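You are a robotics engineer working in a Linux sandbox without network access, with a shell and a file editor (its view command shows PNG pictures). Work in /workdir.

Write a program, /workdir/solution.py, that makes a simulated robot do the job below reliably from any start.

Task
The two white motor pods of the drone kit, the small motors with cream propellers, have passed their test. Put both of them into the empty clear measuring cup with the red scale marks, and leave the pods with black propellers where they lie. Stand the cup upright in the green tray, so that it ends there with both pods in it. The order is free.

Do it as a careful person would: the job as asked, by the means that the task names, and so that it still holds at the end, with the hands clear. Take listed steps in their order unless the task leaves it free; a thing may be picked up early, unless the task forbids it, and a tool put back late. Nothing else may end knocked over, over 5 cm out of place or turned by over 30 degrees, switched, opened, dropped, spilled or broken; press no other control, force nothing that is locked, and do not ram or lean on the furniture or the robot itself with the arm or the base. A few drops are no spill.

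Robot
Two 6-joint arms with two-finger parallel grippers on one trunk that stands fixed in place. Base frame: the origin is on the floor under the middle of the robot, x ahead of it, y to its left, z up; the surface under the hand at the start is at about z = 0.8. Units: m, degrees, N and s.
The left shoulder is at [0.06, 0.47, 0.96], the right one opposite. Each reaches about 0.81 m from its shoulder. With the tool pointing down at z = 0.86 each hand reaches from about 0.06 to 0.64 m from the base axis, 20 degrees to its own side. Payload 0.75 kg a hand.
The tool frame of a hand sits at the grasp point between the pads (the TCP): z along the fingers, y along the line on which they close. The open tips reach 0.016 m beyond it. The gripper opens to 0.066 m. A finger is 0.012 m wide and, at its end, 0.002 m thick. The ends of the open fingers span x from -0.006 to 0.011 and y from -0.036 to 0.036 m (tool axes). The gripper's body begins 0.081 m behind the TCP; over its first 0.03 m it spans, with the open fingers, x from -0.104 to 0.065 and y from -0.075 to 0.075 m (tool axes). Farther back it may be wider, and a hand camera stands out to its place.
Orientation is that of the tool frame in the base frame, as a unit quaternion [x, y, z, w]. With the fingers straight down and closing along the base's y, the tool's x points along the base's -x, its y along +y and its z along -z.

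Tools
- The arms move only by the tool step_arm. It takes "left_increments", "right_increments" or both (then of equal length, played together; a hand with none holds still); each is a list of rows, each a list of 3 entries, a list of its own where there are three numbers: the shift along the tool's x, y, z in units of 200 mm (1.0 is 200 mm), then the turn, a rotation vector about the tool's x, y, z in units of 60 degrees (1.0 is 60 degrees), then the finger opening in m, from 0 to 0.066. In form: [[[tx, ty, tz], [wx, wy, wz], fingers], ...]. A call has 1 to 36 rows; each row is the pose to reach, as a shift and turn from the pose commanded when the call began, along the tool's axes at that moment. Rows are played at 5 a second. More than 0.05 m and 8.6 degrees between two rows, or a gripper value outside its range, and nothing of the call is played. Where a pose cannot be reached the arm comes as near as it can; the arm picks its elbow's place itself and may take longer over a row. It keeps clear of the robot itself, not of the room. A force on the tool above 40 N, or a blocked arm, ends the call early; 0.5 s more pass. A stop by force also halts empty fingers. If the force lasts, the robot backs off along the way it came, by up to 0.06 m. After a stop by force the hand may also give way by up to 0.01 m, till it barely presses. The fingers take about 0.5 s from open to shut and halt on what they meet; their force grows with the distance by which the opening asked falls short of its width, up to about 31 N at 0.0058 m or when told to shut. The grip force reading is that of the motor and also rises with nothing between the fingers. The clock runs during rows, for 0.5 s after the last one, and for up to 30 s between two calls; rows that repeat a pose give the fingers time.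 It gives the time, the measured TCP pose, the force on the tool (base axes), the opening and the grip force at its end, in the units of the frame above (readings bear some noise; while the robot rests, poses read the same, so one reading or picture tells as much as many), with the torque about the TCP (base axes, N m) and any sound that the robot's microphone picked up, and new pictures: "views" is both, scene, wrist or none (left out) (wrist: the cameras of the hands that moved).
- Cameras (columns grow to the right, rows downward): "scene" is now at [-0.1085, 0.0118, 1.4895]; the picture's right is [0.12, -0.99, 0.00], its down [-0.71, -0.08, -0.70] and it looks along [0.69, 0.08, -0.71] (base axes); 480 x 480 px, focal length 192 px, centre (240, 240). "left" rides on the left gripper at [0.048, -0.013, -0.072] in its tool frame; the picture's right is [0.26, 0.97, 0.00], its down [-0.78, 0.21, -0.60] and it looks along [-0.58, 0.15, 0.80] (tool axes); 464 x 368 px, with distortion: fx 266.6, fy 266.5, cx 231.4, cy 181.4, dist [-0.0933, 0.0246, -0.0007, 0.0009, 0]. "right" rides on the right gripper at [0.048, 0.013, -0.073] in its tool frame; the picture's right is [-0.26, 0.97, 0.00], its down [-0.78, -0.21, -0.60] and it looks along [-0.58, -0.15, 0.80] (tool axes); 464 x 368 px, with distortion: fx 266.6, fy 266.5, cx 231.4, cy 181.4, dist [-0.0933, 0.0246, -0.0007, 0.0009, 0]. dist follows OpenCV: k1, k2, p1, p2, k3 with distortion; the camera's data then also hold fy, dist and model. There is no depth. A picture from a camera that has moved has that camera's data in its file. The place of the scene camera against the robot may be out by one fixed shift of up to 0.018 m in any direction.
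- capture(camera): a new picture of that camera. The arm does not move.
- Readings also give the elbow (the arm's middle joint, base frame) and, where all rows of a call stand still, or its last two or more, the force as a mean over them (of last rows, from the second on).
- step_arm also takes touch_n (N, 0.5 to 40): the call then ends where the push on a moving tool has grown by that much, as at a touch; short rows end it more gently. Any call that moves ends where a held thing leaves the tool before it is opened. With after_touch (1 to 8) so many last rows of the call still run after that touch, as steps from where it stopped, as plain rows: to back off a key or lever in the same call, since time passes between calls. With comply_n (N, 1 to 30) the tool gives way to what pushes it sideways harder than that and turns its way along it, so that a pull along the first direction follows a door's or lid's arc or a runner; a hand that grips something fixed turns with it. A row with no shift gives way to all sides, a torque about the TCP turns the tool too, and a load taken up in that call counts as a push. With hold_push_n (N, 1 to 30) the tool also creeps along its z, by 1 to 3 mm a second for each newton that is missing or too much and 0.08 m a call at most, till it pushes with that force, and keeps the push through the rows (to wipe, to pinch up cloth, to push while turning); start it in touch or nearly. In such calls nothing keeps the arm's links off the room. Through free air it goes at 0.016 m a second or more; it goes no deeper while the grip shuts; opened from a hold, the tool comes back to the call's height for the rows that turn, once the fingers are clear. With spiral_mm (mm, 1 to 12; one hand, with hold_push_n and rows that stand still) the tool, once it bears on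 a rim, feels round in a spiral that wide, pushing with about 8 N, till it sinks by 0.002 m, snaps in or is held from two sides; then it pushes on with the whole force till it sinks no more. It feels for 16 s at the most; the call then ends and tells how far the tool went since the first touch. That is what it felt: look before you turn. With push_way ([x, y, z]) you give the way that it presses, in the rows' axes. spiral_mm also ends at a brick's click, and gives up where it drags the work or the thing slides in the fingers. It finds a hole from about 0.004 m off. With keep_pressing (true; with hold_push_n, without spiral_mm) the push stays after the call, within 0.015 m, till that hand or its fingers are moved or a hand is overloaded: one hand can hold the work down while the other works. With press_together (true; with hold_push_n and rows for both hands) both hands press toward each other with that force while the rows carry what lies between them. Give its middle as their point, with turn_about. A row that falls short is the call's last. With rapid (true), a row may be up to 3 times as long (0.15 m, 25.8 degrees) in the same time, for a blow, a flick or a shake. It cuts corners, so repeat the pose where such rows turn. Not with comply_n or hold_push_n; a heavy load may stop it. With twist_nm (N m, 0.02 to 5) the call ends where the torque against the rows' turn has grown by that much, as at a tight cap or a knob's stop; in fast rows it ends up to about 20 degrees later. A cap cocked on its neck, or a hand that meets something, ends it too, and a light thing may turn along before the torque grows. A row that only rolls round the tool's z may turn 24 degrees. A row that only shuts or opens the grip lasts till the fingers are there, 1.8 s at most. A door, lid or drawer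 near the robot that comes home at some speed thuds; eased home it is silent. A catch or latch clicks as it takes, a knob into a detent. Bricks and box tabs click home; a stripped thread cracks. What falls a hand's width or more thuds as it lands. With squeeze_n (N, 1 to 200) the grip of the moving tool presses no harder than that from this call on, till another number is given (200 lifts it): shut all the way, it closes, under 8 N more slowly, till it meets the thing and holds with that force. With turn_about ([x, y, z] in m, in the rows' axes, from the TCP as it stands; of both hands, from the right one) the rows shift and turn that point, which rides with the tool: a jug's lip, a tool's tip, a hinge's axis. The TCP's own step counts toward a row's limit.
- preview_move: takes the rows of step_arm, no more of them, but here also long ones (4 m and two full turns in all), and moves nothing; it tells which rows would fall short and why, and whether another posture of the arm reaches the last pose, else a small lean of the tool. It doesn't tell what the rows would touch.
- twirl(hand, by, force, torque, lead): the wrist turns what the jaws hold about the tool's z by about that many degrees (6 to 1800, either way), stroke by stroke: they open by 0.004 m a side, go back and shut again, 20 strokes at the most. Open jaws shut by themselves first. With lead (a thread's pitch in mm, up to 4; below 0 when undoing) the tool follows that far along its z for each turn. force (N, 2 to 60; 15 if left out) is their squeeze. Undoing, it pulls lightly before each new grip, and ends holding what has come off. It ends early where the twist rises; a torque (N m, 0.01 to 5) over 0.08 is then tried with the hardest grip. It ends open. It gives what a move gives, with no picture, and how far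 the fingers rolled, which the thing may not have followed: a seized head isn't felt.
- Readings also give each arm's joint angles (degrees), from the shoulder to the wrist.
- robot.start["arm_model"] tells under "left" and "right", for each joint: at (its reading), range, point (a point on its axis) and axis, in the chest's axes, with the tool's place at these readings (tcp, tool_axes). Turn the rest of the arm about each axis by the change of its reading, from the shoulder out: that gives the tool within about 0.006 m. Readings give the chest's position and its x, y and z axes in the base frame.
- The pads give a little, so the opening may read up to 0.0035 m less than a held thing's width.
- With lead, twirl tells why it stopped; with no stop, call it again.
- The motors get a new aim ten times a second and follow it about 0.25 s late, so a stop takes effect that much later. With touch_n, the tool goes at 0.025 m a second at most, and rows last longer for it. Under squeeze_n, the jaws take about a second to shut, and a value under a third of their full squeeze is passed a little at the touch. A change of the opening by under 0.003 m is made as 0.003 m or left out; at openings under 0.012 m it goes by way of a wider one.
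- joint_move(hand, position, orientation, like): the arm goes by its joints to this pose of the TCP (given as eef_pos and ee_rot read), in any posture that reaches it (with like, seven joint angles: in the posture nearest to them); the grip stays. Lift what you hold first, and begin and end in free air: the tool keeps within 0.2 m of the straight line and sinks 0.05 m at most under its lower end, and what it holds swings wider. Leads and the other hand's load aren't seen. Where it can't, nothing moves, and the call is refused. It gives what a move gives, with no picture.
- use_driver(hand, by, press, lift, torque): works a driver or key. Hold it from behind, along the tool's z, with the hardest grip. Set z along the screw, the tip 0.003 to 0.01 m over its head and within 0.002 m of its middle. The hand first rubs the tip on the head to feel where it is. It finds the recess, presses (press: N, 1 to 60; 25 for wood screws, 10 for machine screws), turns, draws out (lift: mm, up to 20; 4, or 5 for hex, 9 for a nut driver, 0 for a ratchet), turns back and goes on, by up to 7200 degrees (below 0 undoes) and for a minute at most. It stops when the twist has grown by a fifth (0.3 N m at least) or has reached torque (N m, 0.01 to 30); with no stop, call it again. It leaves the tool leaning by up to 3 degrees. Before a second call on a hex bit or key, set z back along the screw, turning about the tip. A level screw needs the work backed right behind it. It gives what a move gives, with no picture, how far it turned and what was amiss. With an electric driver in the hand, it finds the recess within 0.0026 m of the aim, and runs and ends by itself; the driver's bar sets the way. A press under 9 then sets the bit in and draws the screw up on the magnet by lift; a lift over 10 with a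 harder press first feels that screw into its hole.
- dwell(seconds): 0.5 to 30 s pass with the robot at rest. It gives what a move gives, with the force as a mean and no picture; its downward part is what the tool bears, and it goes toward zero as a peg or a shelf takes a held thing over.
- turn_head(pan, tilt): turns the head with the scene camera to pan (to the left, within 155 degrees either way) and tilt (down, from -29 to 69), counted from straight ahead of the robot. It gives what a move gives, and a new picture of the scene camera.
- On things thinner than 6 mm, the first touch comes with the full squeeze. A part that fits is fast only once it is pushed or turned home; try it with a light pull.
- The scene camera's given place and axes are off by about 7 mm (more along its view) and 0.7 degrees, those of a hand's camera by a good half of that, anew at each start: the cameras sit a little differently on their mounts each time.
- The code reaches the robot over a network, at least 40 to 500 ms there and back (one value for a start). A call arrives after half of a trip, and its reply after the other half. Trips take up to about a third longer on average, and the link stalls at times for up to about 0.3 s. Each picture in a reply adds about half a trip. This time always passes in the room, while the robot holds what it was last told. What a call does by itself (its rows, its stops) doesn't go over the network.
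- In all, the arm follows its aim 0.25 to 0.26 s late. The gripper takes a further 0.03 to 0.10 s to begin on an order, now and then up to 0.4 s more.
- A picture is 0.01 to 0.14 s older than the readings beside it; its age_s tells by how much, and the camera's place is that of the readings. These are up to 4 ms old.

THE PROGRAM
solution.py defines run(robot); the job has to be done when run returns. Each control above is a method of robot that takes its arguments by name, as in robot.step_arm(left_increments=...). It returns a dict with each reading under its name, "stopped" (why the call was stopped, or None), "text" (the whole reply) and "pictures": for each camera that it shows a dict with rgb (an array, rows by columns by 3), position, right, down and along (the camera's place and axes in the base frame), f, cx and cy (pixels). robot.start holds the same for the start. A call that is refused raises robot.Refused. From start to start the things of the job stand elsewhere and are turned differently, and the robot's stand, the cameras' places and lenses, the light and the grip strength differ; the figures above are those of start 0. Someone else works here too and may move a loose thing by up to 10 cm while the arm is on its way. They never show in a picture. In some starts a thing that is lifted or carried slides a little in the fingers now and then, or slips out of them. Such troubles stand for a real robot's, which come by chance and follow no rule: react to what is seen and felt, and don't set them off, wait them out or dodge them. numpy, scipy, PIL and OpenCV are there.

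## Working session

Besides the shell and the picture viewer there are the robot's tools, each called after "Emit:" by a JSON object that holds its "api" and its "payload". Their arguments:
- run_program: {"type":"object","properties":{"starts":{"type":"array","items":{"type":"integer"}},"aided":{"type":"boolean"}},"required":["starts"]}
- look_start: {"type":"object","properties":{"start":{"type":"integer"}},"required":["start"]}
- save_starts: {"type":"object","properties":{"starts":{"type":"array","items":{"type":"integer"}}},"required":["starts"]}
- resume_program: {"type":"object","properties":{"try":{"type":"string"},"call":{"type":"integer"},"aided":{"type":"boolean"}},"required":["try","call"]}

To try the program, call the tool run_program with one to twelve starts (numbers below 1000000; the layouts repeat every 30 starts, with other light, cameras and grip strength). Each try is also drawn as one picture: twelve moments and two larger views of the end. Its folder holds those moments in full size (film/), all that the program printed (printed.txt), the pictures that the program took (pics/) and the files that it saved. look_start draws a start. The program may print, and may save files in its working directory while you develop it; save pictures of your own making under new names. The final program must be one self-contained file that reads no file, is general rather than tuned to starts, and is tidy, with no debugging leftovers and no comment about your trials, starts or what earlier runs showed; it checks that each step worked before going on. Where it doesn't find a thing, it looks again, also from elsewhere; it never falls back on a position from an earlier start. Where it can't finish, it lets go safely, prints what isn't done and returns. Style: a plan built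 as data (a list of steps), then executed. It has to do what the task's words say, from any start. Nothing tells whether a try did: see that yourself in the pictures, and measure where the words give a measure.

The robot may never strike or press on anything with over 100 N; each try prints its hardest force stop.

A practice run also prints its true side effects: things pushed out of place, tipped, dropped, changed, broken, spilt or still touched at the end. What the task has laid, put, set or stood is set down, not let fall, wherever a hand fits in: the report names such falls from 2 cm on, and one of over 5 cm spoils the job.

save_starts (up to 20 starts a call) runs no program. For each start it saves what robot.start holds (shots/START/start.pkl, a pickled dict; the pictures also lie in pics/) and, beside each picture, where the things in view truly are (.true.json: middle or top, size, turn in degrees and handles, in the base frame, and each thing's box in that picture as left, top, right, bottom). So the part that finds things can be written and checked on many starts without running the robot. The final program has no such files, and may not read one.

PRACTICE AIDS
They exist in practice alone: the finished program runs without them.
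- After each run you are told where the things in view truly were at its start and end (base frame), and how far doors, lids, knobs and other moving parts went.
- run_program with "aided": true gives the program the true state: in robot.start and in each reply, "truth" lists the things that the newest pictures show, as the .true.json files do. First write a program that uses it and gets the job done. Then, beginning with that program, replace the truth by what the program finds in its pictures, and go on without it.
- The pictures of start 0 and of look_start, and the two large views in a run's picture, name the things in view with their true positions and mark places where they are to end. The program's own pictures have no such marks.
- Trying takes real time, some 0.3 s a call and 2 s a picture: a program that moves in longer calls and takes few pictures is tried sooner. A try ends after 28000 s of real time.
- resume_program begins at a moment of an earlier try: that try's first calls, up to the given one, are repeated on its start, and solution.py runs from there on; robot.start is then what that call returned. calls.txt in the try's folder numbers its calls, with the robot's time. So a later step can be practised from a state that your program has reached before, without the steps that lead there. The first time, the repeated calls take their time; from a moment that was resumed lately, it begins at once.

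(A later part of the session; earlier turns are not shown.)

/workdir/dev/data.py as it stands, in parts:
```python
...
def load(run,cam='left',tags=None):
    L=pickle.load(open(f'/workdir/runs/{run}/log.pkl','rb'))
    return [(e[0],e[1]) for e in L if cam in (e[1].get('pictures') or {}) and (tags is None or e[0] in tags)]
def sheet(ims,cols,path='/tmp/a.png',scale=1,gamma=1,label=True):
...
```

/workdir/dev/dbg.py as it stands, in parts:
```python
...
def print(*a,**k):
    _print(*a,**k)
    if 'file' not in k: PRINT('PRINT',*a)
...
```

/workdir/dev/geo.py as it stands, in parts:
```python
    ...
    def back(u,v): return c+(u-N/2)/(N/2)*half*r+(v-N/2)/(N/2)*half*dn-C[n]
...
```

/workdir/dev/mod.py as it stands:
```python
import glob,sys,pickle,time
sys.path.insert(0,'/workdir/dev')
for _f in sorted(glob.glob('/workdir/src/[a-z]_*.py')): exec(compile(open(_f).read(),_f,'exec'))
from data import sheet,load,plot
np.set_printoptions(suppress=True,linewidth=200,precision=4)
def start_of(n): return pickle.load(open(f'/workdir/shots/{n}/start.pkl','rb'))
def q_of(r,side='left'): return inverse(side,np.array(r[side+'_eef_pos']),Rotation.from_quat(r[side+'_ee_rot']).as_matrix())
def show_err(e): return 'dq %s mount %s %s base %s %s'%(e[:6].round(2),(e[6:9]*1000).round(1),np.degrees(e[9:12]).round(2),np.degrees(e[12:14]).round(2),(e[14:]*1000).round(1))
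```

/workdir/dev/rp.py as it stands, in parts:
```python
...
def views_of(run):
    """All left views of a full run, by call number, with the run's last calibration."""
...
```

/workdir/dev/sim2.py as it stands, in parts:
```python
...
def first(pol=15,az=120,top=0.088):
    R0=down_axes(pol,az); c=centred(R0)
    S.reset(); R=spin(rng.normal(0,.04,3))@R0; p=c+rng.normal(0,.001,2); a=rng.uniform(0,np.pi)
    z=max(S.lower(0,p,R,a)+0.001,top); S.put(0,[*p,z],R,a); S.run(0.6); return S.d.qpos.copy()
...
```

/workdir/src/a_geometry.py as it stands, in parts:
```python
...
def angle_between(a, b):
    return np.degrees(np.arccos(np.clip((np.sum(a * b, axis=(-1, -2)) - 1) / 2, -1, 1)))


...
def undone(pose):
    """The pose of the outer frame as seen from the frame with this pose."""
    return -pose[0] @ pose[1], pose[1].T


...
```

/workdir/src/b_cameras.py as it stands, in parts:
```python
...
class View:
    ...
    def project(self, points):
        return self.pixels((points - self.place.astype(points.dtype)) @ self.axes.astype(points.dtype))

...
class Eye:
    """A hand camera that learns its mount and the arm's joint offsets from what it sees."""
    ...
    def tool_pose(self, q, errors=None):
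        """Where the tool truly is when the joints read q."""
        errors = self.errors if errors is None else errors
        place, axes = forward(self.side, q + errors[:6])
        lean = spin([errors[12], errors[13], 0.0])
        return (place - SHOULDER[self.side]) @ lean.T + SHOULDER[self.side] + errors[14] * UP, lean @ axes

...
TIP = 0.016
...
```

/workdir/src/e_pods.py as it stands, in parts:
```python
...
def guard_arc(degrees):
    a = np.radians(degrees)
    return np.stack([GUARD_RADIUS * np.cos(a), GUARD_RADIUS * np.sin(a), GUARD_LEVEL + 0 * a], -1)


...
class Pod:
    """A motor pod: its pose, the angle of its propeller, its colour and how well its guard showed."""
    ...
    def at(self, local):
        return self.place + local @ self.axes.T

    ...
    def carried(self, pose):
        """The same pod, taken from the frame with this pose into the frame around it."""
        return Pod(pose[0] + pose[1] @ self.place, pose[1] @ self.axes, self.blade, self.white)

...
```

Emit:
{"api": "run_program", "payload": {"starts": [1,2,5,6,8,9], "aided": true}}

```text
start 1: the program ran to its end; ended at 991 s after 390 calls; force stops 0; side effects: none; picture: runs/024_start1/film.png
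truly, at the start (base frame, m): white clockwise motor pod middle [0.704, 0.119, 0.82], turned 2.0 degrees; measuring cup middle [0.384, 0.245, 0.84], turned -77.0 degrees; white clockwise motor pod middle [0.628, 0.052, 0.816], turned -63.0 degrees; green pass tray top [0.313, -0.108, 0.803], turned 149.0 degrees; pass tray middle [0.313, -0.108, 0.811], turned 149.0 degrees; micro plug middle [0.528, 0.056, 0.802], turned -93.0 degrees; arm card middle [0.547, 0.184, 0.804], turned 177.0 degrees; zip bag middle [0.558, 0.068, 0.803], its own corners [[0.512, 0.1, 0.804], [0.508, 0.042, 0.805], [0.602, 0.036, 0.802], [0.606, 0.094, 0.805]], 100% lying open; arm card middle [0.582, -0.075, 0.801], turned -88.0 degrees; charging lead middle [0.557, 0.07, 0.801]; USB plug middle [0.568, 0.074, 0.803], turned -124.0 degrees; hub power key middle [0.573, 0.373, 0.806], slid to -0.0 (shut 0.0, open 0.002); guide cover middle [0.61, 0.19, 0.803], turned to -0.0 degrees (shut 0.0, open 178.0); build guide middle [0.61, 0.19, 0.802], turned -86.0 degrees; flight hub middle [0.6, 0.4, 0.809], turned -90.0 degrees
truly, at the end (base frame, m): measuring cup middle [0.384, 0.245, 0.84], turned -77.0 degrees; white clockwise motor pod middle [0.617, 0.088, 0.819], turned 119.0 degrees; green pass tray top [0.313, -0.108, 0.803], turned 149.0 degrees; arm card middle [0.547, 0.184, 0.804], turned 177.0 degrees; flight hub middle [0.6, 0.4, 0.809], turned -90.0 degrees; guide cover middle [0.61, 0.19, 0.803], turned to -0.0 degrees (shut 0.0, open 178.0); arm card middle [0.641, 0.181, 0.806], turned 180.0 degrees; charger mode slider middle [0.652, -0.416, 0.838], slid to 0.0 (shut 0.0, open 0.032); flight cell middle [0.56, -0.452, 0.804], turned 6.0 degrees; charger start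 key middle [0.653, -0.486, 0.833], slid to -0.0 (shut 0.0, open 0.002); flight cell middle [0.568, -0.396, 0.804], turned -7.0 degrees; flight cell middle [0.568, -0.508, 0.804], turned 19.0 degrees; mixing pot middle [0.75, 0.25, 0.82], turned -90.0 degrees; throttle dial middle [0.65, -0.27, 0.852], turned to 0.0 degrees (shut 0.0, open 120.0); flight cell middle [0.56, -0.564, 0.804], turned 32.0 degrees; cell charger middle [0.69, -0.45, 0.817], turned -90.0 degrees
truly, parts that move: hub power key slides from 0 (shut) to 2 (open) mm: -0 at the start, -0 to -0 on the way, -0 at the end; guide cover turns from 0 (shut) to 178 (open) degrees: -0 at the start, -0 to -0 on the way, -0 at the end; charger start key slides from 0 (shut) to 2 (open) mm: -0 at the start, -0 to -0 on the way, -0 at the end; throttle dial turns from 0 (shut) to 120 (open) degrees: 0 at the start, 0 to 0 on the way, 0 at the end; thrust stand switch turns from 0 (shut) to 24 (open) degrees: 0 at the start, 0 to 0 on the way, 0 at the end; propeller turns from 0 (shut) to 360 (open) degrees: 1.3 at the start, 0 to 145.6 on the way, 1.3 at the end; charger mode slider slides from 0 (shut) to 32 (open) mm: 0 at the start, 0 to 0 on the way, 0 at the end; propeller turns from 0 (shut) to 360 (open) degrees: 0 at the start, 0 to 0 on the way, 0 at the end
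Trying to pick up a white pod: the fingers have closed further.
Trying to find both white pods: a white pod is not to be seen.
Trying to find both white pods: a place cannot be looked at.
Trying to find both white pods: a white pod is not to be seen.
Trying to find both white pods: a white pod is not to be seen.
Trying to find both white pods: a white pod is not to be seen.
Not done: could not look over the bench, nor do the steps after that.

start 2: the program ran to its end; ended at 890 s after 409 calls; force stops 0; side effects: none; picture: runs/024_start2/film.png
truly, at the start (base frame, m): white clockwise motor pod middle [0.654, 0.069, 0.82], turned 2.0 degrees; measuring cup middle [0.402, 0.049, 0.84], turned 82.0 degrees; white clockwise motor pod middle [0.578, 0.002, 0.816], turned -63.0 degrees; green pass tray top [0.261, -0.111, 0.803], turned 73.0 degrees; pass tray middle [0.261, -0.111, 0.811], turned 73.0 degrees; arm card middle [0.497, 0.134, 0.804], turned 177.0 degrees; micro plug middle [0.478, 0.006, 0.802], turned -93.0 degrees; zip bag middle [0.508, 0.018, 0.803], its own corners [[0.462, 0.05, 0.804], [0.458, -0.008, 0.805], [0.552, -0.014, 0.802], [0.556, 0.044, 0.805]], 100% lying open; charging lead middle [0.507, 0.02, 0.801]; USB plug middle [0.518, 0.024, 0.803], turned -124.0 degrees; guide cover middle [0.56, 0.14, 0.803], turned to -0.0 degrees (shut 0.0, open 178.0); build guide middle [0.56, 0.14, 0.802], turned -86.0 degrees; arm card middle [0.532, -0.125, 0.801], turned -88.0 degrees; black anticlockwise motor pod middle [0.589, 0.066, 0.821], turned 87.0 degrees; propeller middle [0.586, 0.023, 0.821], turned to 0.0 degrees (shut 0.0, open 360.0); arm card middle [0.591, 0.131, 0.806], turned 180.0 degrees
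truly, at the end (base frame, m): white clockwise motor pod middle [0.654, 0.069, 0.82], turned 2.0 degrees; measuring cup middle [0.402, 0.049, 0.84], turned 82.0 degrees; white clockwise motor pod middle [0.578, 0.04, 0.82], turned -16.0 degrees; green pass tray top [0.261, -0.111, 0.803], turned 73.0 degrees; flight hub middle [0.55, 0.35, 0.809], turned -90.0 degrees; guide cover middle [0.56, 0.141, 0.803], turned to -0.0 degrees (shut 0.0, open 178.0); build guide middle [0.56, 0.141, 0.802], turned -86.0 degrees; arm card middle [0.597, 0.142, 0.804], turned -180.0 degrees; parts list middle [0.565, 0.139, 0.8], its own corners [[0.487, 0.187, 0.8], [0.494, 0.08, 0.8], [0.644, 0.09, 0.8], [0.636, 0.198, 0.8]], 100% lying open; mixing pot middle [0.7, 0.2, 0.82], turned -90.0 degrees; arm card middle [0.591, 0.131, 0.806], turned 180.0 degrees; arm card middle [0.497, 0.134, 0.804], turned 178.0 degrees; charger mode slider middle [0.602, -0.466, 0.838], slid to 0.0 (shut 0.0, open 0.032); throttle dial middle [0.6, -0.32, 0.852], turned to 0.0 degrees (shut 0.0, open 120.0); flight cell middle [0.518, -0.446, 0.804], turned -7.0 degrees; flight cell middle [0.51, -0.502, 0.804], turned 6.0 degrees
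truly, parts that move: guide cover turns from 0 (shut) to 178 (open) degrees: -0 at the start, -0 to -0 on the way, -0 at the end; propeller turns from 0 (shut) to 360 (open) degrees: 0 at the start, 0 to 117 on the way, 8 at the end; throttle dial turns from 0 (shut) to 120 (open) degrees: 0 at the start, 0 to 0 on the way, 0 at the end; hub power key slides from 0 (shut) to 2 (open) mm: -0 at the start, -0 to -0 on the way, -0 at the end; test key slides from 0 (shut) to 2 (open) mm: -0 at the start, -0 to -0 on the way, -0 at the end; charger mode slider slides from 0 (shut) to 32 (open) mm: 0 at the start, 0 to 0 on the way, 0 at the end; charger start key slides from 0 (shut) to 2 (open) mm: -0 at the start, -0 to -0 on the way, -0 at the end; thrust stand switch turns from 0 (shut) to 24 (open) degrees: 0 at the start, 0 to 0 on the way, 0 at the end
Trying to pick up a white pod: the fingers have closed further.
Trying to pick up a white pod: a pod has been moved.
Trying to pick up a white pod: the fingers missed a pod's guard.
Trying to find both white pods: a white pod is not to be seen.
Trying to pick up a white pod: the fingers missed a pod's guard.
Trying to find both white pods: a white pod is not to be seen.
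Trying to pick up a white pod: the fingers missed a pod's guard.
Trying to find both white pods: a white pod is not to be seen.
Trying to pick up a white pod: the fingers missed a pod's guard.
Trying to find both white pods: a white pod is not to be seen.
Not done: could not look over the bench, nor do the steps after that.

start 5: the program ran to its end; ended at 980 s after 397 calls; force stops 0; side effects: none; picture: runs/024_start5/film.png
truly, at the start (base frame, m): white clockwise motor pod middle [0.654, 0.119, 0.82], turned 2.0 degrees; measuring cup middle [0.321, 0.16, 0.84], turned -40.0 degrees; white clockwise motor pod middle [0.578, 0.052, 0.816], turned -63.0 degrees; green pass tray top [0.28, -0.006, 0.803], turned -98.0 degrees; pass tray middle [0.28, -0.006, 0.811], turned -98.0 degrees; arm card middle [0.497, 0.184, 0.804], turned 177.0 degrees; guide cover middle [0.56, 0.191, 0.803], turned to -0.0 degrees (shut 0.0, open 178.0); build guide middle [0.56, 0.191, 0.802], turned -86.0 degrees; hub power key middle [0.523, 0.373, 0.806], slid to -0.0 (shut 0.0, open 0.002); parts list middle [0.565, 0.189, 0.8], its own corners [[0.487, 0.238, 0.8], [0.494, 0.13, 0.8], [0.644, 0.141, 0.8], [0.636, 0.248, 0.8]], 100% lying open; zip bag middle [0.508, 0.068, 0.803], its own corners [[0.462, 0.1, 0.804], [0.458, 0.042, 0.805], [0.552, 0.036, 0.802], [0.556, 0.094, 0.805]], 100% lying open; arm card middle [0.532, -0.074, 0.801], turned -88.0 degrees; arm card middle [0.591, 0.181, 0.806], turned 180.0 degrees; arm card middle [0.597, 0.192, 0.804], turned -180.0 degrees; black anticlockwise motor pod middle [0.589, 0.116, 0.821], turned 87.0 degrees; flight hub middle [0.55, 0.4, 0.809], turned -90.0 degrees
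truly, at the end (base frame, m): white clockwise motor pod middle [0.654, 0.119, 0.82], turned 2.0 degrees; measuring cup middle [0.321, 0.16, 0.84], turned -40.0 degrees; white clockwise motor pod middle [0.426, 0.048, 0.817], turned 124.0 degrees; green pass tray top [0.28, -0.006, 0.803], turned -98.0 degrees; charger mode slider middle [0.602, -0.416, 0.838], slid to 0.0 (shut 0.0, open 0.032); charger start key middle [0.603, -0.486, 0.833], slid to -0.0 (shut 0.0, open 0.002); flight hub middle [0.55, 0.4, 0.809], turned -90.0 degrees; guide cover middle [0.56, 0.191, 0.803], turned to -0.0 degrees (shut 0.0, open 178.0); build guide middle [0.56, 0.191, 0.802], turned -86.0 degrees; flight cell middle [0.51, -0.452, 0.804], turned 6.0 degrees; arm card middle [0.597, 0.192, 0.804], turned -180.0 degrees; flight cell middle [0.518, -0.396, 0.804], turned -7.0 degrees; parts list middle [0.565, 0.189, 0.8], its own corners [[0.487, 0.238, 0.8], [0.494, 0.13, 0.8], [0.644, 0.141, 0.8], [0.636, 0.248, 0.8]], 100% lying open; arm card middle [0.591, 0.181, 0.806], turned 180.0 degrees; arm card middle [0.497, 0.184, 0.804], turned 177.0 degrees; flight cell middle [0.518, -0.508, 0.804], turned 19.0 degrees
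truly, parts that move: guide cover turns from 0 (shut) to 178 (open) degrees: -0 at the start, -0 to -0 on the way, -0 at the end; hub power key slides from 0 (shut) to 2 (open) mm: -0 at the start, -0 to -0 on the way, -0 at the end; throttle dial turns from 0 (shut) to 120 (open) degrees: 0 at the start, 0 to 0 on the way, 0 at the end; charger mode slider slides from 0 (shut) to 32 (open) mm: 0 at the start, 0 to 0 on the way, 0 at the end; charger start key slides from 0 (shut) to 2 (open) mm: -0 at the start, -0 to -0 on the way, -0 at the end; thrust stand switch turns from 0 (shut) to 24 (open) degrees: 0 at the start, 0 to 0 on the way, 0 at the end; propeller turns from 0 (shut) to 360 (open) degrees: 0 at the start, 0 to 161.5 on the way, 1.3 at the end; bottom third parts cabinet drawer slides from 0 (shut) to 125 (open) mm: 0 at the start, 0 to 0 on the way, 0 at the end
Trying to put it into the cup: the fingers have closed further.
Trying to pick up a white pod: the fingers missed a pod's guard.
Trying to pick up a white pod: the fingers missed a pod's guard.
Trying to pick up a white pod: the fingers missed a pod's guard.
Trying to pick up a white pod: the fingers missed a pod's guard.
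Trying to pick up a white pod: the fingers missed a pod's guard.
Trying to pick up a white pod: the fingers missed a pod's guard.
Trying to pick up a white pod: the fingers missed a pod's guard.
Trying to pick up a white pod: the fingers missed a pod's guard.
Trying to pick up a white pod: the fingers missed a pod's guard.
Not done: could not pick up a white pod, nor do the steps after that.

start 6: the program ran to its end; ended at 1150 s after 487 calls; force stops 0; side effects: none; picture: runs/024_start6/film.png
truly, at the start (base frame, m): white clockwise motor pod middle [0.704, 0.169, 0.82], turned 2.0 degrees; measuring cup middle [0.288, 0.18, 0.84], turned -28.0 degrees; white clockwise motor pod middle [0.628, 0.102, 0.816], turned -63.0 degrees; green pass tray top [0.359, 0.022, 0.803], turned -41.0 degrees; pass tray middle [0.359, 0.022, 0.811], turned -41.0 degrees; arm card middle [0.547, 0.234, 0.804], turned 177.0 degrees; guide cover middle [0.61, 0.24, 0.803], turned to -0.0 degrees (shut 0.0, open 178.0); build guide middle [0.61, 0.24, 0.802], turned -86.0 degrees; zip bag middle [0.558, 0.118, 0.803], its own corners [[0.512, 0.15, 0.804], [0.508, 0.092, 0.805], [0.602, 0.086, 0.802], [0.606, 0.144, 0.805]], 100% lying open; parts list middle [0.615, 0.239, 0.8], its own corners [[0.537, 0.287, 0.8], [0.544, 0.18, 0.8], [0.694, 0.19, 0.8], [0.686, 0.298, 0.8]], 100% lying open; hub power key middle [0.573, 0.423, 0.806], slid to -0.0 (shut 0.0, open 0.002); arm card middle [0.641, 0.231, 0.806], turned 180.0 degrees; arm card middle [0.647, 0.242, 0.804], turned -180.0 degrees; black anticlockwise motor pod middle [0.639, 0.166, 0.821], turned 87.0 degrees; propeller middle [0.636, 0.123, 0.821], turned to 0.0 degrees (shut 0.0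, open 360.0); propeller middle [0.651, 0.184, 0.806], turned to 1.3 degrees (shut 0.0, open 360.0)
truly, at the end (base frame, m): white clockwise motor pod middle [0.703, 0.169, 0.82], turned 2.0 degrees; measuring cup middle [0.342, 0.145, 0.84], turned -31.0 degrees; white clockwise motor pod middle [0.345, 0.149, 0.861], turned -48.0 degrees; green pass tray top [0.359, 0.022, 0.803], turned -41.0 degrees; arm card middle [0.547, 0.234, 0.804], turned 177.0 degrees; guide cover middle [0.61, 0.24, 0.803], turned to -0.0 degrees (shut 0.0, open 178.0); charger start key middle [0.653, -0.436, 0.833], slid to -0.0 (shut 0.0, open 0.002); build guide middle [0.61, 0.24, 0.802], turned -87.0 degrees; charger mode slider middle [0.652, -0.366, 0.838], slid to 0.0 (shut 0.0, open 0.032); parts list middle [0.615, 0.239, 0.8], its own corners [[0.537, 0.287, 0.8], [0.544, 0.18, 0.8], [0.694, 0.19, 0.8], [0.686, 0.298, 0.8]], 100% lying open; flight cell middle [0.56, -0.402, 0.804], turned 6.0 degrees; flight cell middle [0.568, -0.458, 0.804], turned 19.0 degrees; arm card middle [0.641, 0.231, 0.806], turned 180.0 degrees; flight cell middle [0.56, -0.514, 0.804], turned 32.0 degrees; black anticlockwise motor pod middle [0.639, 0.166, 0.821], turned 87.0 degrees; propeller middle [0.651, 0.184, 0.806], turned to 1.3 degrees (shut 0.0, open 360.0)
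truly, parts that move: guide cover turns from 0 (shut) to 178 (open) degrees: -0 at the start, -0 to -0 on the way, -0 at the end; hub power key slides from 0 (shut) to 2 (open) mm: -0 at the start, -0 to -0 on the way, -0 at the end; propeller turns from 0 (shut) to 360 (open) degrees: 0 at the start, 0 to 0 on the way, 0 at the end; propeller turns from 0 (shut) to 360 (open) degrees: 1.3 at the start, 1.3 to 1.3 on the way, 1.3 at the end; charger mode slider slides from 0 (shut) to 32 (open) mm: 0 at the start, 0 to 0 on the way, 0 at the end; throttle dial turns from 0 (shut) to 120 (open) degrees: 0 at the start, 0 to 0 on the way, 0 at the end; propeller turns from 0 (shut) to 360 (open) degrees: 1.3 at the start, 0 to 5.5 on the way, 1.3 at the end; charger start key slides from 0 (shut) to 2 (open) mm: -0 at the start, -0 to -0 on the way, -0 at the end
Trying to find the cup and see what is in it: the cup has been moved.
Trying to pick up the other white pod: the fingers have closed further.
Trying to pick up the other white pod: the fingers missed a pod's guard.
Trying to pick up the other white pod: the fingers missed a pod's guard.
Trying to pick up the other white pod: the fingers missed a pod's guard.
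Trying to pick up the other white pod: the fingers missed a pod's guard.
Trying to pick up the other white pod: the fingers missed a pod's guard.
Trying to pick up the other white pod: the fingers missed a pod's guard.
Trying to pick up the other white pod: the fingers missed a pod's guard.
Trying to pick up the other white pod: the fingers missed a pod's guard.
Trying to pick up the other white pod: the fingers missed a pod's guard.
Trying to pick up the other white pod: the fingers missed a pod's guard.
Trying to pick up the other white pod: the fingers missed a pod's guard.
Not done: could not pick up the other white pod, nor do the steps after that.

start 8: the program ran to its end; ended at 1099 s after 509 calls; force stops 0; side effects: none; picture: runs/024_start8/film.png
truly, at the start (base frame, m): white clockwise motor pod middle [0.654, 0.169, 0.82], turned 2.0 degrees; measuring cup middle [0.418, 0.187, 0.84], turned 98.0 degrees; white clockwise motor pod middle [0.578, 0.102, 0.816], turned -63.0 degrees; green pass tray top [0.307, -0.05, 0.803], turned 52.0 degrees; pass tray middle [0.307, -0.05, 0.811], turned 52.0 degrees; arm card middle [0.497, 0.234, 0.804], turned 177.0 degrees; zip bag middle [0.508, 0.118, 0.803], its own corners [[0.462, 0.15, 0.804], [0.458, 0.092, 0.805], [0.552, 0.086, 0.802], [0.556, 0.144, 0.805]], 100% lying open; guide cover middle [0.56, 0.24, 0.803], turned to -0.0 degrees (shut 0.0, open 178.0); build guide middle [0.56, 0.24, 0.802], turned -86.0 degrees; hub power key middle [0.523, 0.423, 0.806], slid to -0.0 (shut 0.0, open 0.002); arm card middle [0.532, -0.025, 0.801], turned -88.0 degrees; arm card middle [0.591, 0.231, 0.806], turned 180.0 degrees; black anticlockwise motor pod middle [0.589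, 0.166, 0.821], turned 87.0 degrees; arm card middle [0.597, 0.242, 0.804], turned -180.0 degrees; propeller middle [0.601, 0.184, 0.806], turned to 1.3 degrees (shut 0.0, open 360.0); flight hub middle [0.55, 0.45, 0.809], turned -90.0 degrees
truly, at the end (base frame, m): white clockwise motor pod middle [0.652, 0.17, 0.82], turned 2.0 degrees; measuring cup middle [0.418, 0.187, 0.84], turned 98.0 degrees; white clockwise motor pod middle [0.413, 0.181, 0.862], turned -48.0 degrees; green pass tray top [0.307, -0.05, 0.803], turned 52.0 degrees; guide cover middle [0.56, 0.24, 0.803], turned to -0.0 degrees (shut 0.0, open 178.0); charger start key middle [0.603, -0.436, 0.833], slid to -0.0 (shut 0.0, open 0.002); build guide middle [0.56, 0.24, 0.802], turned -87.0 degrees; arm card middle [0.591, 0.231, 0.806], turned 180.0 degrees; charger mode slider middle [0.602, -0.366, 0.838], slid to 0.0 (shut 0.0, open 0.032); parts list middle [0.565, 0.239, 0.8], its own corners [[0.487, 0.287, 0.8], [0.494, 0.18, 0.8], [0.644, 0.19, 0.8], [0.636, 0.298, 0.8]], 100% lying open; arm card middle [0.497, 0.234, 0.804], turned 177.0 degrees; arm card middle [0.597, 0.242, 0.804], turned -180.0 degrees; flight cell middle [0.518, -0.458, 0.804], turned 19.0 degrees; flight cell middle [0.51, -0.402, 0.804], turned 6.0 degrees; black anticlockwise motor pod middle [0.589, 0.166, 0.821], turned 87.0 degrees; propeller middle [0.601, 0.184, 0.806], turned to 1.3 degrees (shut 0.0, open 360.0)
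truly, parts that move: guide cover turns from 0 (shut) to 178 (open) degrees: -0 at the start, -0 to -0 on the way, -0 at the end; hub power key slides from 0 (shut) to 2 (open) mm: -0 at the start, -0 to -0 on the way, -0 at the end; propeller turns from 0 (shut) to 360 (open) degrees: 1.3 at the start, 0 to 4.3 on the way, 1.3 at the end; charger start key slides from 0 (shut) to 2 (open) mm: -0 at the start, -0 to -0 on the way, -0 at the end; throttle dial turns from 0 (shut) to 120 (open) degrees: 0 at the start, 0 to 0 on the way, 0 at the end; charger mode slider slides from 0 (shut) to 32 (open) mm: 0 at the start, 0 to 0 on the way, 0 at the end; propeller turns from 0 (shut) to 360 (open) degrees: 0 at the start, 0 to 0 on the way, 0 at the end; propeller turns from 0 (shut) to 360 (open) degrees: 1.3 at the start, 1.3 to 1.3 on the way, 1.3 at the end
Trying to pick up the other white pod: the fingers have closed further.
Trying to pick up the other white pod: the fingers missed a pod's guard.
Trying to pick up the other white pod: the fingers missed a pod's guard.
Trying to pick up the other white pod: the fingers missed a pod's guard.
Trying to pick up the other white pod: the fingers missed a pod's guard.
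Trying to pick up the other white pod: the fingers missed a pod's guard.
Trying to pick up the other white pod: the fingers missed a pod's guard.
Trying to pick up the other white pod: the fingers missed a pod's guard.
Trying to pick up the other white pod: the fingers missed a pod's guard.
Trying to pick up the other white pod: the fingers missed a pod's guard.
Trying to pick up the other white pod: the fingers missed a pod's guard.
Trying to pick up the other white pod: the fingers missed a pod's guard.
Not done: could not pick up the other white pod, nor do the steps after that.

start 9: the program ran to its end; ended at 743 s after 312 calls; force stops 0; side effects: none; picture: runs/024_start9/film.png
truly, at the start (base frame, m): white clockwise motor pod middle [0.654, 0.169, 0.82], turned 2.0 degrees; measuring cup middle [0.395, 0.281, 0.84], turned -121.0 degrees; white clockwise motor pod middle [0.578, 0.102, 0.816], turned -63.0 degrees; green pass tray top [0.347, -0.142, 0.803], turned 100.0 degrees; pass tray middle [0.347, -0.142, 0.811], turned 100.0 degrees; micro plug middle [0.478, 0.106, 0.802], turned -93.0 degrees; arm card middle [0.532, -0.024, 0.801], turned -88.0 degrees; zip bag middle [0.508, 0.118, 0.803], its own corners [[0.462, 0.15, 0.804], [0.458, 0.092, 0.805], [0.552, 0.086, 0.802], [0.556, 0.144, 0.805]], 100% lying open; charging lead middle [0.507, 0.12, 0.801]; throttle dial middle [0.6, -0.22, 0.852], turned to 0.0 degrees (shut 0.0, open 120.0); arm card middle [0.497, 0.234, 0.804], turned 177.0 degrees; drone canopy middle [0.618, 0.061, 0.809], turned -90.0 degrees; thrust stand middle [0.63, -0.18, 0.846], turned -90.0 degrees; thrust stand switch middle [0.666, -0.132, 0.841], turned to 0.0 degrees (shut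 0.0, open 24.0); black anticlockwise motor pod middle [0.589, 0.166, 0.821], turned 87.0 degrees
truly, at the end (base frame, m): white clockwise motor pod middle [0.641, 0.185, 0.823], turned -29.0 degrees; measuring cup middle [0.395, 0.281, 0.84], turned -121.0 degrees; white clockwise motor pod middle [0.388, 0.276, 0.862], turned -57.0 degrees; green pass tray top [0.347, -0.142, 0.803], turned 100.0 degrees; charger start key middle [0.603, -0.436, 0.833], slid to -0.0 (shut 0.0, open 0.002); charger mode slider middle [0.602, -0.366, 0.838], slid to 0.0 (shut 0.0, open 0.032); flight cell middle [0.518, -0.458, 0.804], turned 19.0 degrees; flight cell middle [0.51, -0.402, 0.804], turned 6.0 degrees; guide cover middle [0.56, 0.241, 0.803], turned to -0.0 degrees (shut 0.0, open 178.0); build guide middle [0.56, 0.241, 0.802], turned -86.0 degrees; cell charger middle [0.64, -0.4, 0.817], turned -90.0 degrees; arm card middle [0.591, 0.231, 0.806], turned 180.0 degrees; arm card middle [0.597, 0.242, 0.804], turned -180.0 degrees; parts list middle [0.565, 0.239, 0.8], its own corners [[0.487, 0.288, 0.8], [0.494, 0.18, 0.8], [0.644, 0.191, 0.8], [0.636, 0.298, 0.8]], 100% lying open; arm card middle [0.497, 0.234, 0.804], turned 177.0 degrees; flight cell middle [0.518, -0.346, 0.804], turned -7.0 degrees
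truly, parts that move: throttle dial turns from 0 (shut) to 120 (open) degrees: 0 at the start, 0 to 0 on the way, 0 at the end; thrust stand switch turns from 0 (shut) to 24 (open) degrees: 0 at the start, 0 to 0 on the way, 0 at the end; guide cover turns from 0 (shut) to 178 (open) degrees: -0 at the start, -0 to -0 on the way, -0 at the end; propeller turns from 0 (shut) to 360 (open) degrees: 1.3 at the start, 0 to 36.5 on the way, 1.3 at the end; hub power key slides from 0 (shut) to 2 (open) mm: -0 at the start, -0 to -0 on the way, -0 at the end; charger mode slider slides from 0 (shut) to 32 (open) mm: 0 at the start, 0 to 0 on the way, 0 at the end; propeller turns from 0 (shut) to 360 (open) degrees: 0 at the start, 0 to 0 on the way, 0 at the end; propeller turns from 0 (shut) to 360 (open) degrees: 1.3 at the start, 1.3 to 1.3 on the way, 1.3 at the end
Trying to put it into the cup: the pod has slid in the fingers.
Trying to put it into the cup: the pod has slid in the fingers.
Trying to put it into the cup: the pod has slid in the fingers.
Trying to put it into the cup: the pod has slid in the fingers.
Trying to pick up the other white pod: the fingers have closed further.
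Trying to pick up the other white pod: no way to reach a pod's guard.
Trying to pick up the other white pod: no way to reach a pod's guard.
Trying to pick up the other white pod: no way to reach a pod's guard.
Trying to pick up the other white pod: no way to reach a pod's guard.
Trying to pick up the other white pod: no way to reach a pod's guard.
Trying to pick up the other white pod: no way to reach a pod's guard.
Trying to pick up the other white pod: no way to reach a pod's guard.
Trying to pick up the other white pod: no way to reach a pod's guard.
Trying to pick up the other white pod: no way to reach a pod's guard.
Trying to pick up the other white pod: no way to reach a pod's guard.
Trying to pick up the other white pod: no way to reach a pod's guard.
Not done: could not pick up the other white pod, nor do the steps after that.
```

```bash
cd /workdir; grep -h "FAULT" runs/024*/out.txt; for s in 8 5; do echo == $s; awk '/FAULT/{f=1} f' runs/024_start$s/out.txt | grep -v STEP | cut -c1-150 | head -22; done; grep -h " shut [0-9]" runs/024*/out.txt | awk '{printf "%s ",$4}'
```

```text
FAULT ('pod', 0, 1, 0.8) [0.6261, 0.0524, 0.905] 0.0
FAULT ('pod', 0, 2, 0.9) [0.5731, 0.0008, 0.9712] 0.0
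FAULT ('pod', 0, 3, 0.6) [0.4408, 0.0488, 1.0129] 0.0
FAULT ('pod', 1, 1, 0.9) [0.68, 0.1904, 0.8967] 0.0
FAULT ('pod', 1, 2, 0.9) [0.6352, 0.2088, 0.9491] 0.0
FAULT ('pod', 1, 2, 0.9) [0.6365, 0.1891, 0.9558] 0.0
== 8
FAULT ('pod', 1, 2, 0.9) [0.6352, 0.2088, 0.9491] 0.0
PRINT Trying to pick up the other white pod: the fingers have closed further.
138 t281 held <W hub [0.6552 0.2069 0.9136] z [-0.04  0.99 -0.1 ] b 52 s 0.00> was <W hub [0.6552 0.2069 0.9136] z [-0.04  0.99 -0.1 ] b 52 s 0.00> 0.
153 t312 pods at [0.6656 0.19   0.82  ] 
      <b hub [0.6655 0.1262 0.8035] z [-0.07 -0.99 -0.13] b 56 s 0.51>
      <b hub [0.6171 0.2047 0.8053] z [ 0.94  0.35 -0.03] b 52 s 0.47>
      <W hub [0.6557 0.2089 0.8044] z [-0.04  1.   -0.09] b 56 s 0.48>
161 t334 ready <W hub [0.6578 0.2089 0.8028] z [-0.07  1.   -0.01] b 56 s 0.46> shift 0.004152 0.4627
      hub err(tool) [ 0.8 -8.3 -2.6] axis err [5.4 0.2 0.1] q [ 29.  37.  78. -28.  32.  57.]
168 t349 shut 0
      TRUE cup [0.418, 0.187, 0.84] 0 [[234.0, -17.0, 20.0], [-5.0, -6.0, 62.0]]
PRINT Trying to pick up the other white pod: the fingers missed a pod's guard.
186 t385 pods at [0.6661 0.1919 0.82  ] 
      <b hub [0.6653 0.1261 0.8034] z [-0.08 -0.99 -0.13] b 54 s 0.50>
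      <b hub [0.6168 0.2047 0.8055] z [ 0.94  0.35 -0.03] b 52 s 0.44>
      <W hub [0.6555 0.2089 0.8042] z [-0.04  1.   -0.08] b 56 s 0.47>
194 t406 ready <W hub [0.6568 0.2088 0.8038] z [-0.04  0.99 -0.11] b 56 s 0.41> shift 0.000717 0.454
      hub err(tool) [ 0.8 -8.1 -1.1] axis err [-0.3 -0.   2.7] q [ 29.  37.  78. -27.  33.  55.]
201 t421 shut 0
      TRUE cup [0.418, 0.187, 0.84] 0 [[234.0, -17.0, 20.0], [-5.0, -6.0, 62.0]]
PRINT Trying to pick up the other white pod: the fingers missed a pod's guard.
218 t457 pods at [0.666  0.1919 0.82  ] 
== 5
FAULT ('pod', 0, 3, 0.6) [0.4408, 0.0488, 1.0129] 0.0
PRINT Trying to put it into the cup: the fingers have closed further.
92 t213 held <W hub [0.4354 0.0452 0.9743] z [0.47 0.88 0.01] b -36 s 0.00> was <W hub [0.4354 0.0452 0.9743] z [0.47 0.88 0.01] b -36 s 0.00> 0.03142
      hub err(tool) [ 12.4 149.9 200.1] axis err [24.3  0.1 31. ] q [ 54.  22.  76. -22.  52.  32.]
107 t250 pods at [0.4391 0.0222 0.82  ] 
      <W hub [0.4437 0.047  0.8046] z [ 0.77  0.64 -0.09] b -48 s 0.63>
115 t272 ready <W hub [0.645  0.1296 0.8027] z [-0.02  1.   -0.01] b 54 s 0.43> shift 0.00341 0.476
      hub err(tool) [ 0.4  2.  -3.7] axis err [ 3.7  0.  -2. ] q [ 37.  43.  67. -35.  38.  59.]
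122 t289 shut 0
      TRUE cup [0.321, 0.16, 0.84] 0 [[333.0, -41.0, 20.0], [105.0, -112.0, 17.0]]
PRINT Trying to pick up a white pod: the fingers missed a pod's guard.
139 t329 pods at [0.6514 0.1122 0.82  ] 
      <b hub [0.6463 0.0477 0.8035] z [-0.11 -0.99 -0.13] b 56 s 0.52>
      <b hub [0.6013 0.1279 0.8056] z [ 0.95  0.31 -0.03] b 50 s 0.42>
      <W hub [0.6418 0.1295 0.8042] z [-0.01  1.   -0.1 ] b 54 s 0.47>
147 t352 ready <W hub [0.6436 0.1293 0.8038] z [-0.03  1.   -0.01] b 54 s 0.43> shift 0.004028 0.4806
      hub err(tool) [-0.   2.4 -2. ] axis err [ 3.5  0.  -1.7] q [ 37.  42.  69. -36.  36.  60.]
154 t368 shut 0
      TRUE cup [0.321, 0.16, 0.84] 0 [[333.0, -41.0, 20.0], [105.0, -112.0, 17.0]]
PRINT Trying to pick up a white pod: the fingers missed a pod's guard.
171 t409 pods at [0.6514 0.1123 0.82  ] 
      <b hub [0.6464 0.0475 0.8036] z [-0.12 -0.99 -0.12] b 54 s 0.51>
0.0022 0.0026 0 0 0 0 0.0022 0 0 0 0 0 0 0 0 0 0.0025 0.0025 0 0 0 0 0 0 0 0 0 0 0 0.0026 0.0026 0 0 0 0 0 0 0 0 0 0 0 0.0025 0.0025 
```

```bash
cd /workdir; for s in 1 9 2; do echo == $s; awk '/FAULT/{f=1} f' runs/024_start$s/out.txt | grep -v "STEP\|TRUE\|held\|hub err" | cut -c1-130 | head -$((s==9?7:17)); done; cat dev/sh.py
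```

```text
== 1
FAULT ('pod', 0, 1, 0.8) [0.6261, 0.0524, 0.905] 0.0
PRINT Trying to pick up a white pod: the fingers have closed further.
82 t190 pods at [0.6242 0.0432 0.82  ] 
      <b hub [0.6924 0.0484 0.8038] z [-0.11 -0.99 -0.1 ] b 54 s 0.38>
      <W hub [0.6875 0.1305 0.804 ] z [-0.01  0.99 -0.1 ] b 56 s 0.35>
      <b hub [0.647  0.1288 0.8055] z [ 0.94  0.33 -0.03] b 56 s 0.36>
96 t227 pods at [0.6242 0.0432 0.82  ] 
      <b hub [0.6925 0.0483 0.8036] z [-0.11 -0.99 -0.11] b 54 s 0.35>
      <W hub [0.6873 0.1304 0.8041] z [-0.01  1.   -0.1 ] b 54 s 0.30>
      <b hub [0.6473 0.1288 0.8053] z [ 0.95  0.32 -0.02] b 52 s 0.31>
PRINT Trying to find both white pods: a white pod is not to be seen.
124 t290 cup [0.3801 0.2414 0.8   ] 0.8375 lately [0.3799 0.2412 0.8   ] 0.7499
137 t321 pods at [0.662 0.108 0.82 ] 
      <b hub [0.6921 0.0485 0.8039] z [-0.12 -0.99 -0.1 ] b 52 s 0.39>
      <W hub [0.6874 0.1305 0.8042] z [-0.01  1.   -0.1 ] b 58 s 0.37>
      <b hub [0.6473 0.129  0.8052] z [ 0.95  0.32 -0.03] b 50 s 0.30>
150 t354 pods at [0.662 0.108 0.82 ] 
== 9
FAULT ('pod', 1, 2, 0.9) [0.6365, 0.1891, 0.9558] 0.0
PRINT Trying to pick up the other white pod: the fingers have closed further.
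178 t401 pods at [0.6575 0.1524 0.82  ] 
      <b hub [0.6071 0.1698 0.8052] z [ 0.95  0.3  -0.02] b 48 s 0.43>
      <b hub [0.651  0.0894 0.8036] z [-0.14 -0.98 -0.12] b 56 s 0.44>
      <W hub [0.6609 0.1799 0.8042] z [ 0.66  0.75 -0.09] b -72 s 0.47>
PRINT Trying to pick up the other white pod: no way to reach a pod's guard.
== 2
FAULT ('pod', 0, 2, 0.9) [0.5731, 0.0008, 0.9712] 0.0
PRINT Trying to pick up a white pod: the fingers have closed further.
76 t158 pods at [ 0.5656 -0.0057  0.82  ] 
      <b hub [0.591  0.0736 0.806 ] z [0.99 0.1  0.02] b -48 s 0.33>
      <W hub [0.6304 0.0778 0.8039] z [-0.01  1.   -0.08] b 54 s 0.34>
      <b hub [ 0.6353 -0.0044  0.8032] z [-0.11 -0.99 -0.12] b 54 s 0.44>
      <W hub [0.5776 0.0451 0.804 ] z [ 0.73  0.68 -0.12] b 84 s 0.36>
84 t182 ready <W hub [0.6314 0.0767 0.799 ] z [-0.06  1.   -0.04] b 54 s 0.47> shift 0.007032 0.4702
PRINT Trying to pick up a white pod: a pod has been moved.
99 t214 pods at [0.6403 0.0604 0.82  ] 
      <b hub [ 0.6355 -0.004   0.8031] z [-0.1  -0.99 -0.13] b 56 s 0.46>
      <W hub [0.5776 0.0456 0.8038] z [ 0.71  0.7  -0.09] b -84 s 0.39>
      <b hub [0.5905 0.0743 0.8064] z [ 0.99  0.11 -0.02] b 52 s 0.21>
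      <W hub [0.6305 0.0778 0.8035] z [-0.01  1.   -0.09] b 58 s 0.42>
107 t238 ready <W hub [0.58   0.0434 0.8015] z [ 0.69  0.72 -0.05] b -84 s 0.32> shift 0.001851 0.371
114 t252 shut 0
PRINT Trying to pick up a white pod: the fingers missed a pod's guard.
from mod import *
L=pickle.load(open(f'../runs/{sys.argv[1]}/log.pkl','rb'))
P=[(i+1,c,p['rgb']) for i,e in enumerate(L) for c,p in (e[1].get('pictures') or {}).items() if c!='scene']
want=set()
for part in sys.argv[2].split(','):
    a=[int(x) for x in part.split('-')]; want|=set(range(a[0],a[-1]+1))
P=[p for p in P if p[0] in want]
cols=int(sys.argv[3]) if len(sys.argv)>3 else 4
sheet([p[2] for p in P],cols,label=[f'{p[0]}' for p in P],gamma=0.75,scale=float(sys.argv[4]) if len(sys.argv)>4 else 0.85)
```

```bash
cd /workdir/dev; python - <<'EOF'
from mod import *
from rp import views_of
out=[]
for run,a,b,c in (('024_start1',70,96,[.63,.10,.815]),('024_start9',165,178,[.635,.165,.815])):
    E,V=views_of(run); vs=[v for k,v in V.items() if a<=k<=b][:4]
    for v in vs:
        u=v.project(np.array(c)); M=np.array([[3,0,210-3*u[0]],[0,3,190-3*u[1]]])
        out.append(cv2.warpAffine(v.rgb,M,(420,380),flags=cv2.INTER_CUBIC))
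    print([(t['name'][:9],t['centre'],t.get('axis')) for t in vs[-1].truth if 'pod' in t['name'] or t['name']=='propeller'])
sheet(out,4,gamma=.75,scale=1)
EOF
```

```text
[('white clo', [0.704, 0.119, 0.82], None), ('white clo', [0.617, 0.088, 0.819], None), ('propeller', [0.633, 0.096, 0.805], [0.73, 0.68, -0.08]), ('black ant', [0.639, 0.116, 0.821], None), ('propeller', [0.651, 0.134, 0.806], [0.95, 0.32, -0.02]), ('propeller', [0.699, 0.056, 0.805], [-0.11, -0.99, -0.08]), ('black ant', [0.692, 0.074, 0.818], None)]
[('white clo', [0.641, 0.185, 0.823], None), ('white clo', [0.388, 0.276, 0.862], None), ('black ant', [0.589, 0.166, 0.821], None), ('propeller', [0.601, 0.184, 0.806], [0.95, 0.32, -0.02]), ('black ant', [0.642, 0.124, 0.818], None), ('propeller', [0.648, 0.106, 0.805], [-0.13, -0.99, -0.08])]
```

View /tmp/a.png

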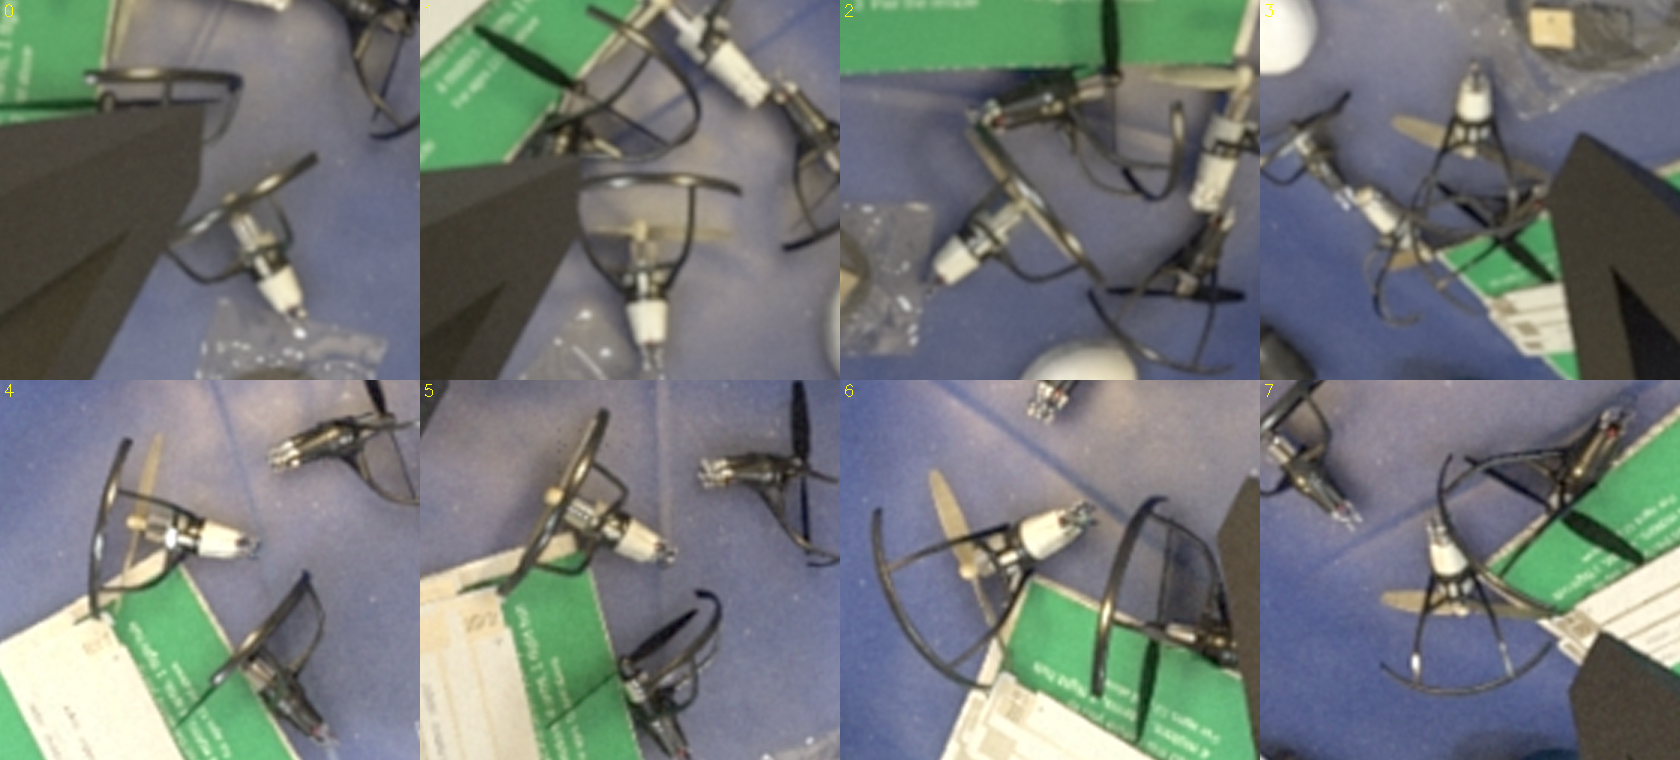

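```bash
cd /workdir/dev; cat > k4.py <<'EOF'
from mod import *
import re
for run in sys.argv[1:]:
    d='/workdir/runs/'+run
    E=pickle.load(open(d+'/eye.pkl','rb')); L=pickle.load(open(d+'/log.pkl','rb'))
    eye=Eye('left',pickle.load(open(d+'/start.pkl','rb'))); eye.errors=E['errors']
    lines=open(d+'/out.txt').read().split('\n'); errs={}
    for i,l in enumerate(lines):
        if ' held <' in l and 'hub err' in lines[i+1]: errs[int(l.split()[0])]=np.array([float(x) for x in re.findall(r'\[([^\]]*)\]',lines[i+1])[0].split()])
    row=''
    for n,v in E['notes']:
        if v[0]=='shut': row+='\n'+run[-7:]+':'; first=None
        if v[0]=='held' and n in errs and np.abs(errs[n]).max()<20:
            k=n-1
            while 'left_eef_pos' not in L[k][1]: k-=1
            T=eye.tool_pose(q_of(L[k][1])); p=Pod(v[1]['place'],v[1]['axes']).carried(undone(T)); p.place=p.place+errs[n]/1000
            arc=p.at(guard_arc(np.arange(-55,56.))); back=TIP-arc[:,2]; inside=(np.abs(arc[:,0])<.006+.36*np.maximum(back,0))
            if first is None: first=p
            row+=' [%.0f %.0f|%.0f° d%.1f w%.1f]'%(*((p.place-first.place)[::2]*1000),angle_between(p.axes,first.axes),back[inside].max(initial=-9)*1000,v[5]*1000)
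    print(row,end='')
EOF
python k4.py 019_start33 019_start43 020_start39 020_start40 020_start49 020_start50 024_start9 020_start37 020_start38
```

```text
start33: [0 0|0° d9.6 w2.5] [-2 6|7° d5.5 w2.3] [-2 6|8° d5.6 w2.3] [-1 8|10° d2.9 w1.8] [-1 9|11° d2.6 w1.8] [-2 7|12° d3.8 w1.8] [-2 7|13° d3.6 w1.8]
start33: [0 0|0° d8.0 w2.5] [3 2|6° d6.2 w2.3] [3 2|6° d5.8 w2.3] [5 2|6° d4.5 w2.5] [5 3|6° d3.9 w2.5] [5 3|4° d4.0 w2.5] [5 2|4° d4.8 w2.5]
start43: [0 0|0° d8.9 w2.5] [4 0|0° d8.7 w2.5] [3 -1|1° d9.2 w2.5] [3 1|1° d7.2 w2.5]
start43: [0 0|0° d5.8 w2.5] [1 -1|4° d6.8 w2.5] [2 -0|4° d6.1 w2.5] [-1 1|6° d6.1 w2.5] [0 1|4° d5.8 w2.5] [0 1|4° d5.6 w2.5] [-1 1|4° d5.8 w2.5] [-1 1|4° d5.2 w2.5]
start39: [0 0|0° d10.8 w2.5] [-3 -0|3° d10.1 w2.5] [-3 1|4° d9.6 w2.0] [-4 1|5° d9.2 w2.0] [-3 0|5° d10.1 w2.0] [-3 -1|5° d11.0 w2.0]
start39: [0 0|0° d7.9 w2.8] [1 1|4° d7.0 w2.8] [1 2|4° d6.4 w2.8] [2 0|5° d8.0 w2.8] [2 0|5° d7.9 w2.8]
start40: [0 0|0° d8.4 w2.5] [4 -1|1° d9.3 w2.5] [0 4|6° d7.8 w2.5] [3 3|7° d9.0 w2.5] [1 3|7° d8.8 w2.5] [2 4|8° d8.6 w2.5]
start40: [0 0|0° d7.9 w2.5] [1 -1|1° d8.7 w2.5] [1 -0|0° d8.1 w2.5] [1 0|0° d7.7 w2.5]
start49: [0 0|0° d9.8 w2.7] [0 1|4° d9.5 w2.7] [-0 1|4° d9.4 w2.7] [-0 1|4° d9.7 w2.7] [0 2|4° d9.0 w2.7]
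start49: [0 0|0° d10.2 w2.7] [1 1|4° d9.2 w2.3] [2 1|5° d9.2 w2.3] [1 1|5° d9.0 w2.3] [1 1|5° d9.2 w2.7]
start50: [0 0|0° d8.5 w2.5] [-0 -0|3° d8.7 w2.5] [0 1|3° d8.3 w2.5] [1 2|5° d7.4 w2.5] [0 1|5° d7.9 w2.5]
start50: [0 0|0° d8.1 w2.5] [0 0|0° d8.2 w2.5] [6 2|1° d5.6 w2.5] [4 2|1° d6.0 w2.5] [6 2|1° d5.2 w2.5] [5 2|2° d6.1 w2.5]
_start9: [0 0|0° d9.2 w2.5] [-1 3|4° d6.7 w2.5] [-1 3|5° d7.5 w2.5] [-1 2|4° d8.9 w2.5] [-1 3|4° d7.3 w2.5] [1 5|7° d5.1 w2.2] [-0 7|8° d4.2 w2.2] [1 6|6° d3.6 w2.5] [0 8|7° d2.1 w2.5] [0 6|7° d4.4 w2.5] [0 6|7° d4.2 w2.5]
_start9:
start37: [0 0|0° d9.1 w2.5] [-0 -0|1° d9.3 w2.5] [1 2|1° d7.4 w2.5] [1 1|1° d8.3 w2.5]
start37: [0 0|0° d7.3 w2.5] [0 -0|0° d7.5 w2.5] [-0 1|0° d6.1 w2.5] [-1 1|1° d6.5 w2.5]
start38: [0 0|0° d9.5 w2.7] [4 -0|1° d9.5 w2.7] [4 3|1° d6.8 w2.7] [3 2|1° d7.5 w2.7]
start38: [0 0|0° d6.0 w2.7] [-1 0|2° d6.2 w2.7] [0 -0|2° d7.1 w2.7] [-0 -1|3° d7.6 w2.7]
```

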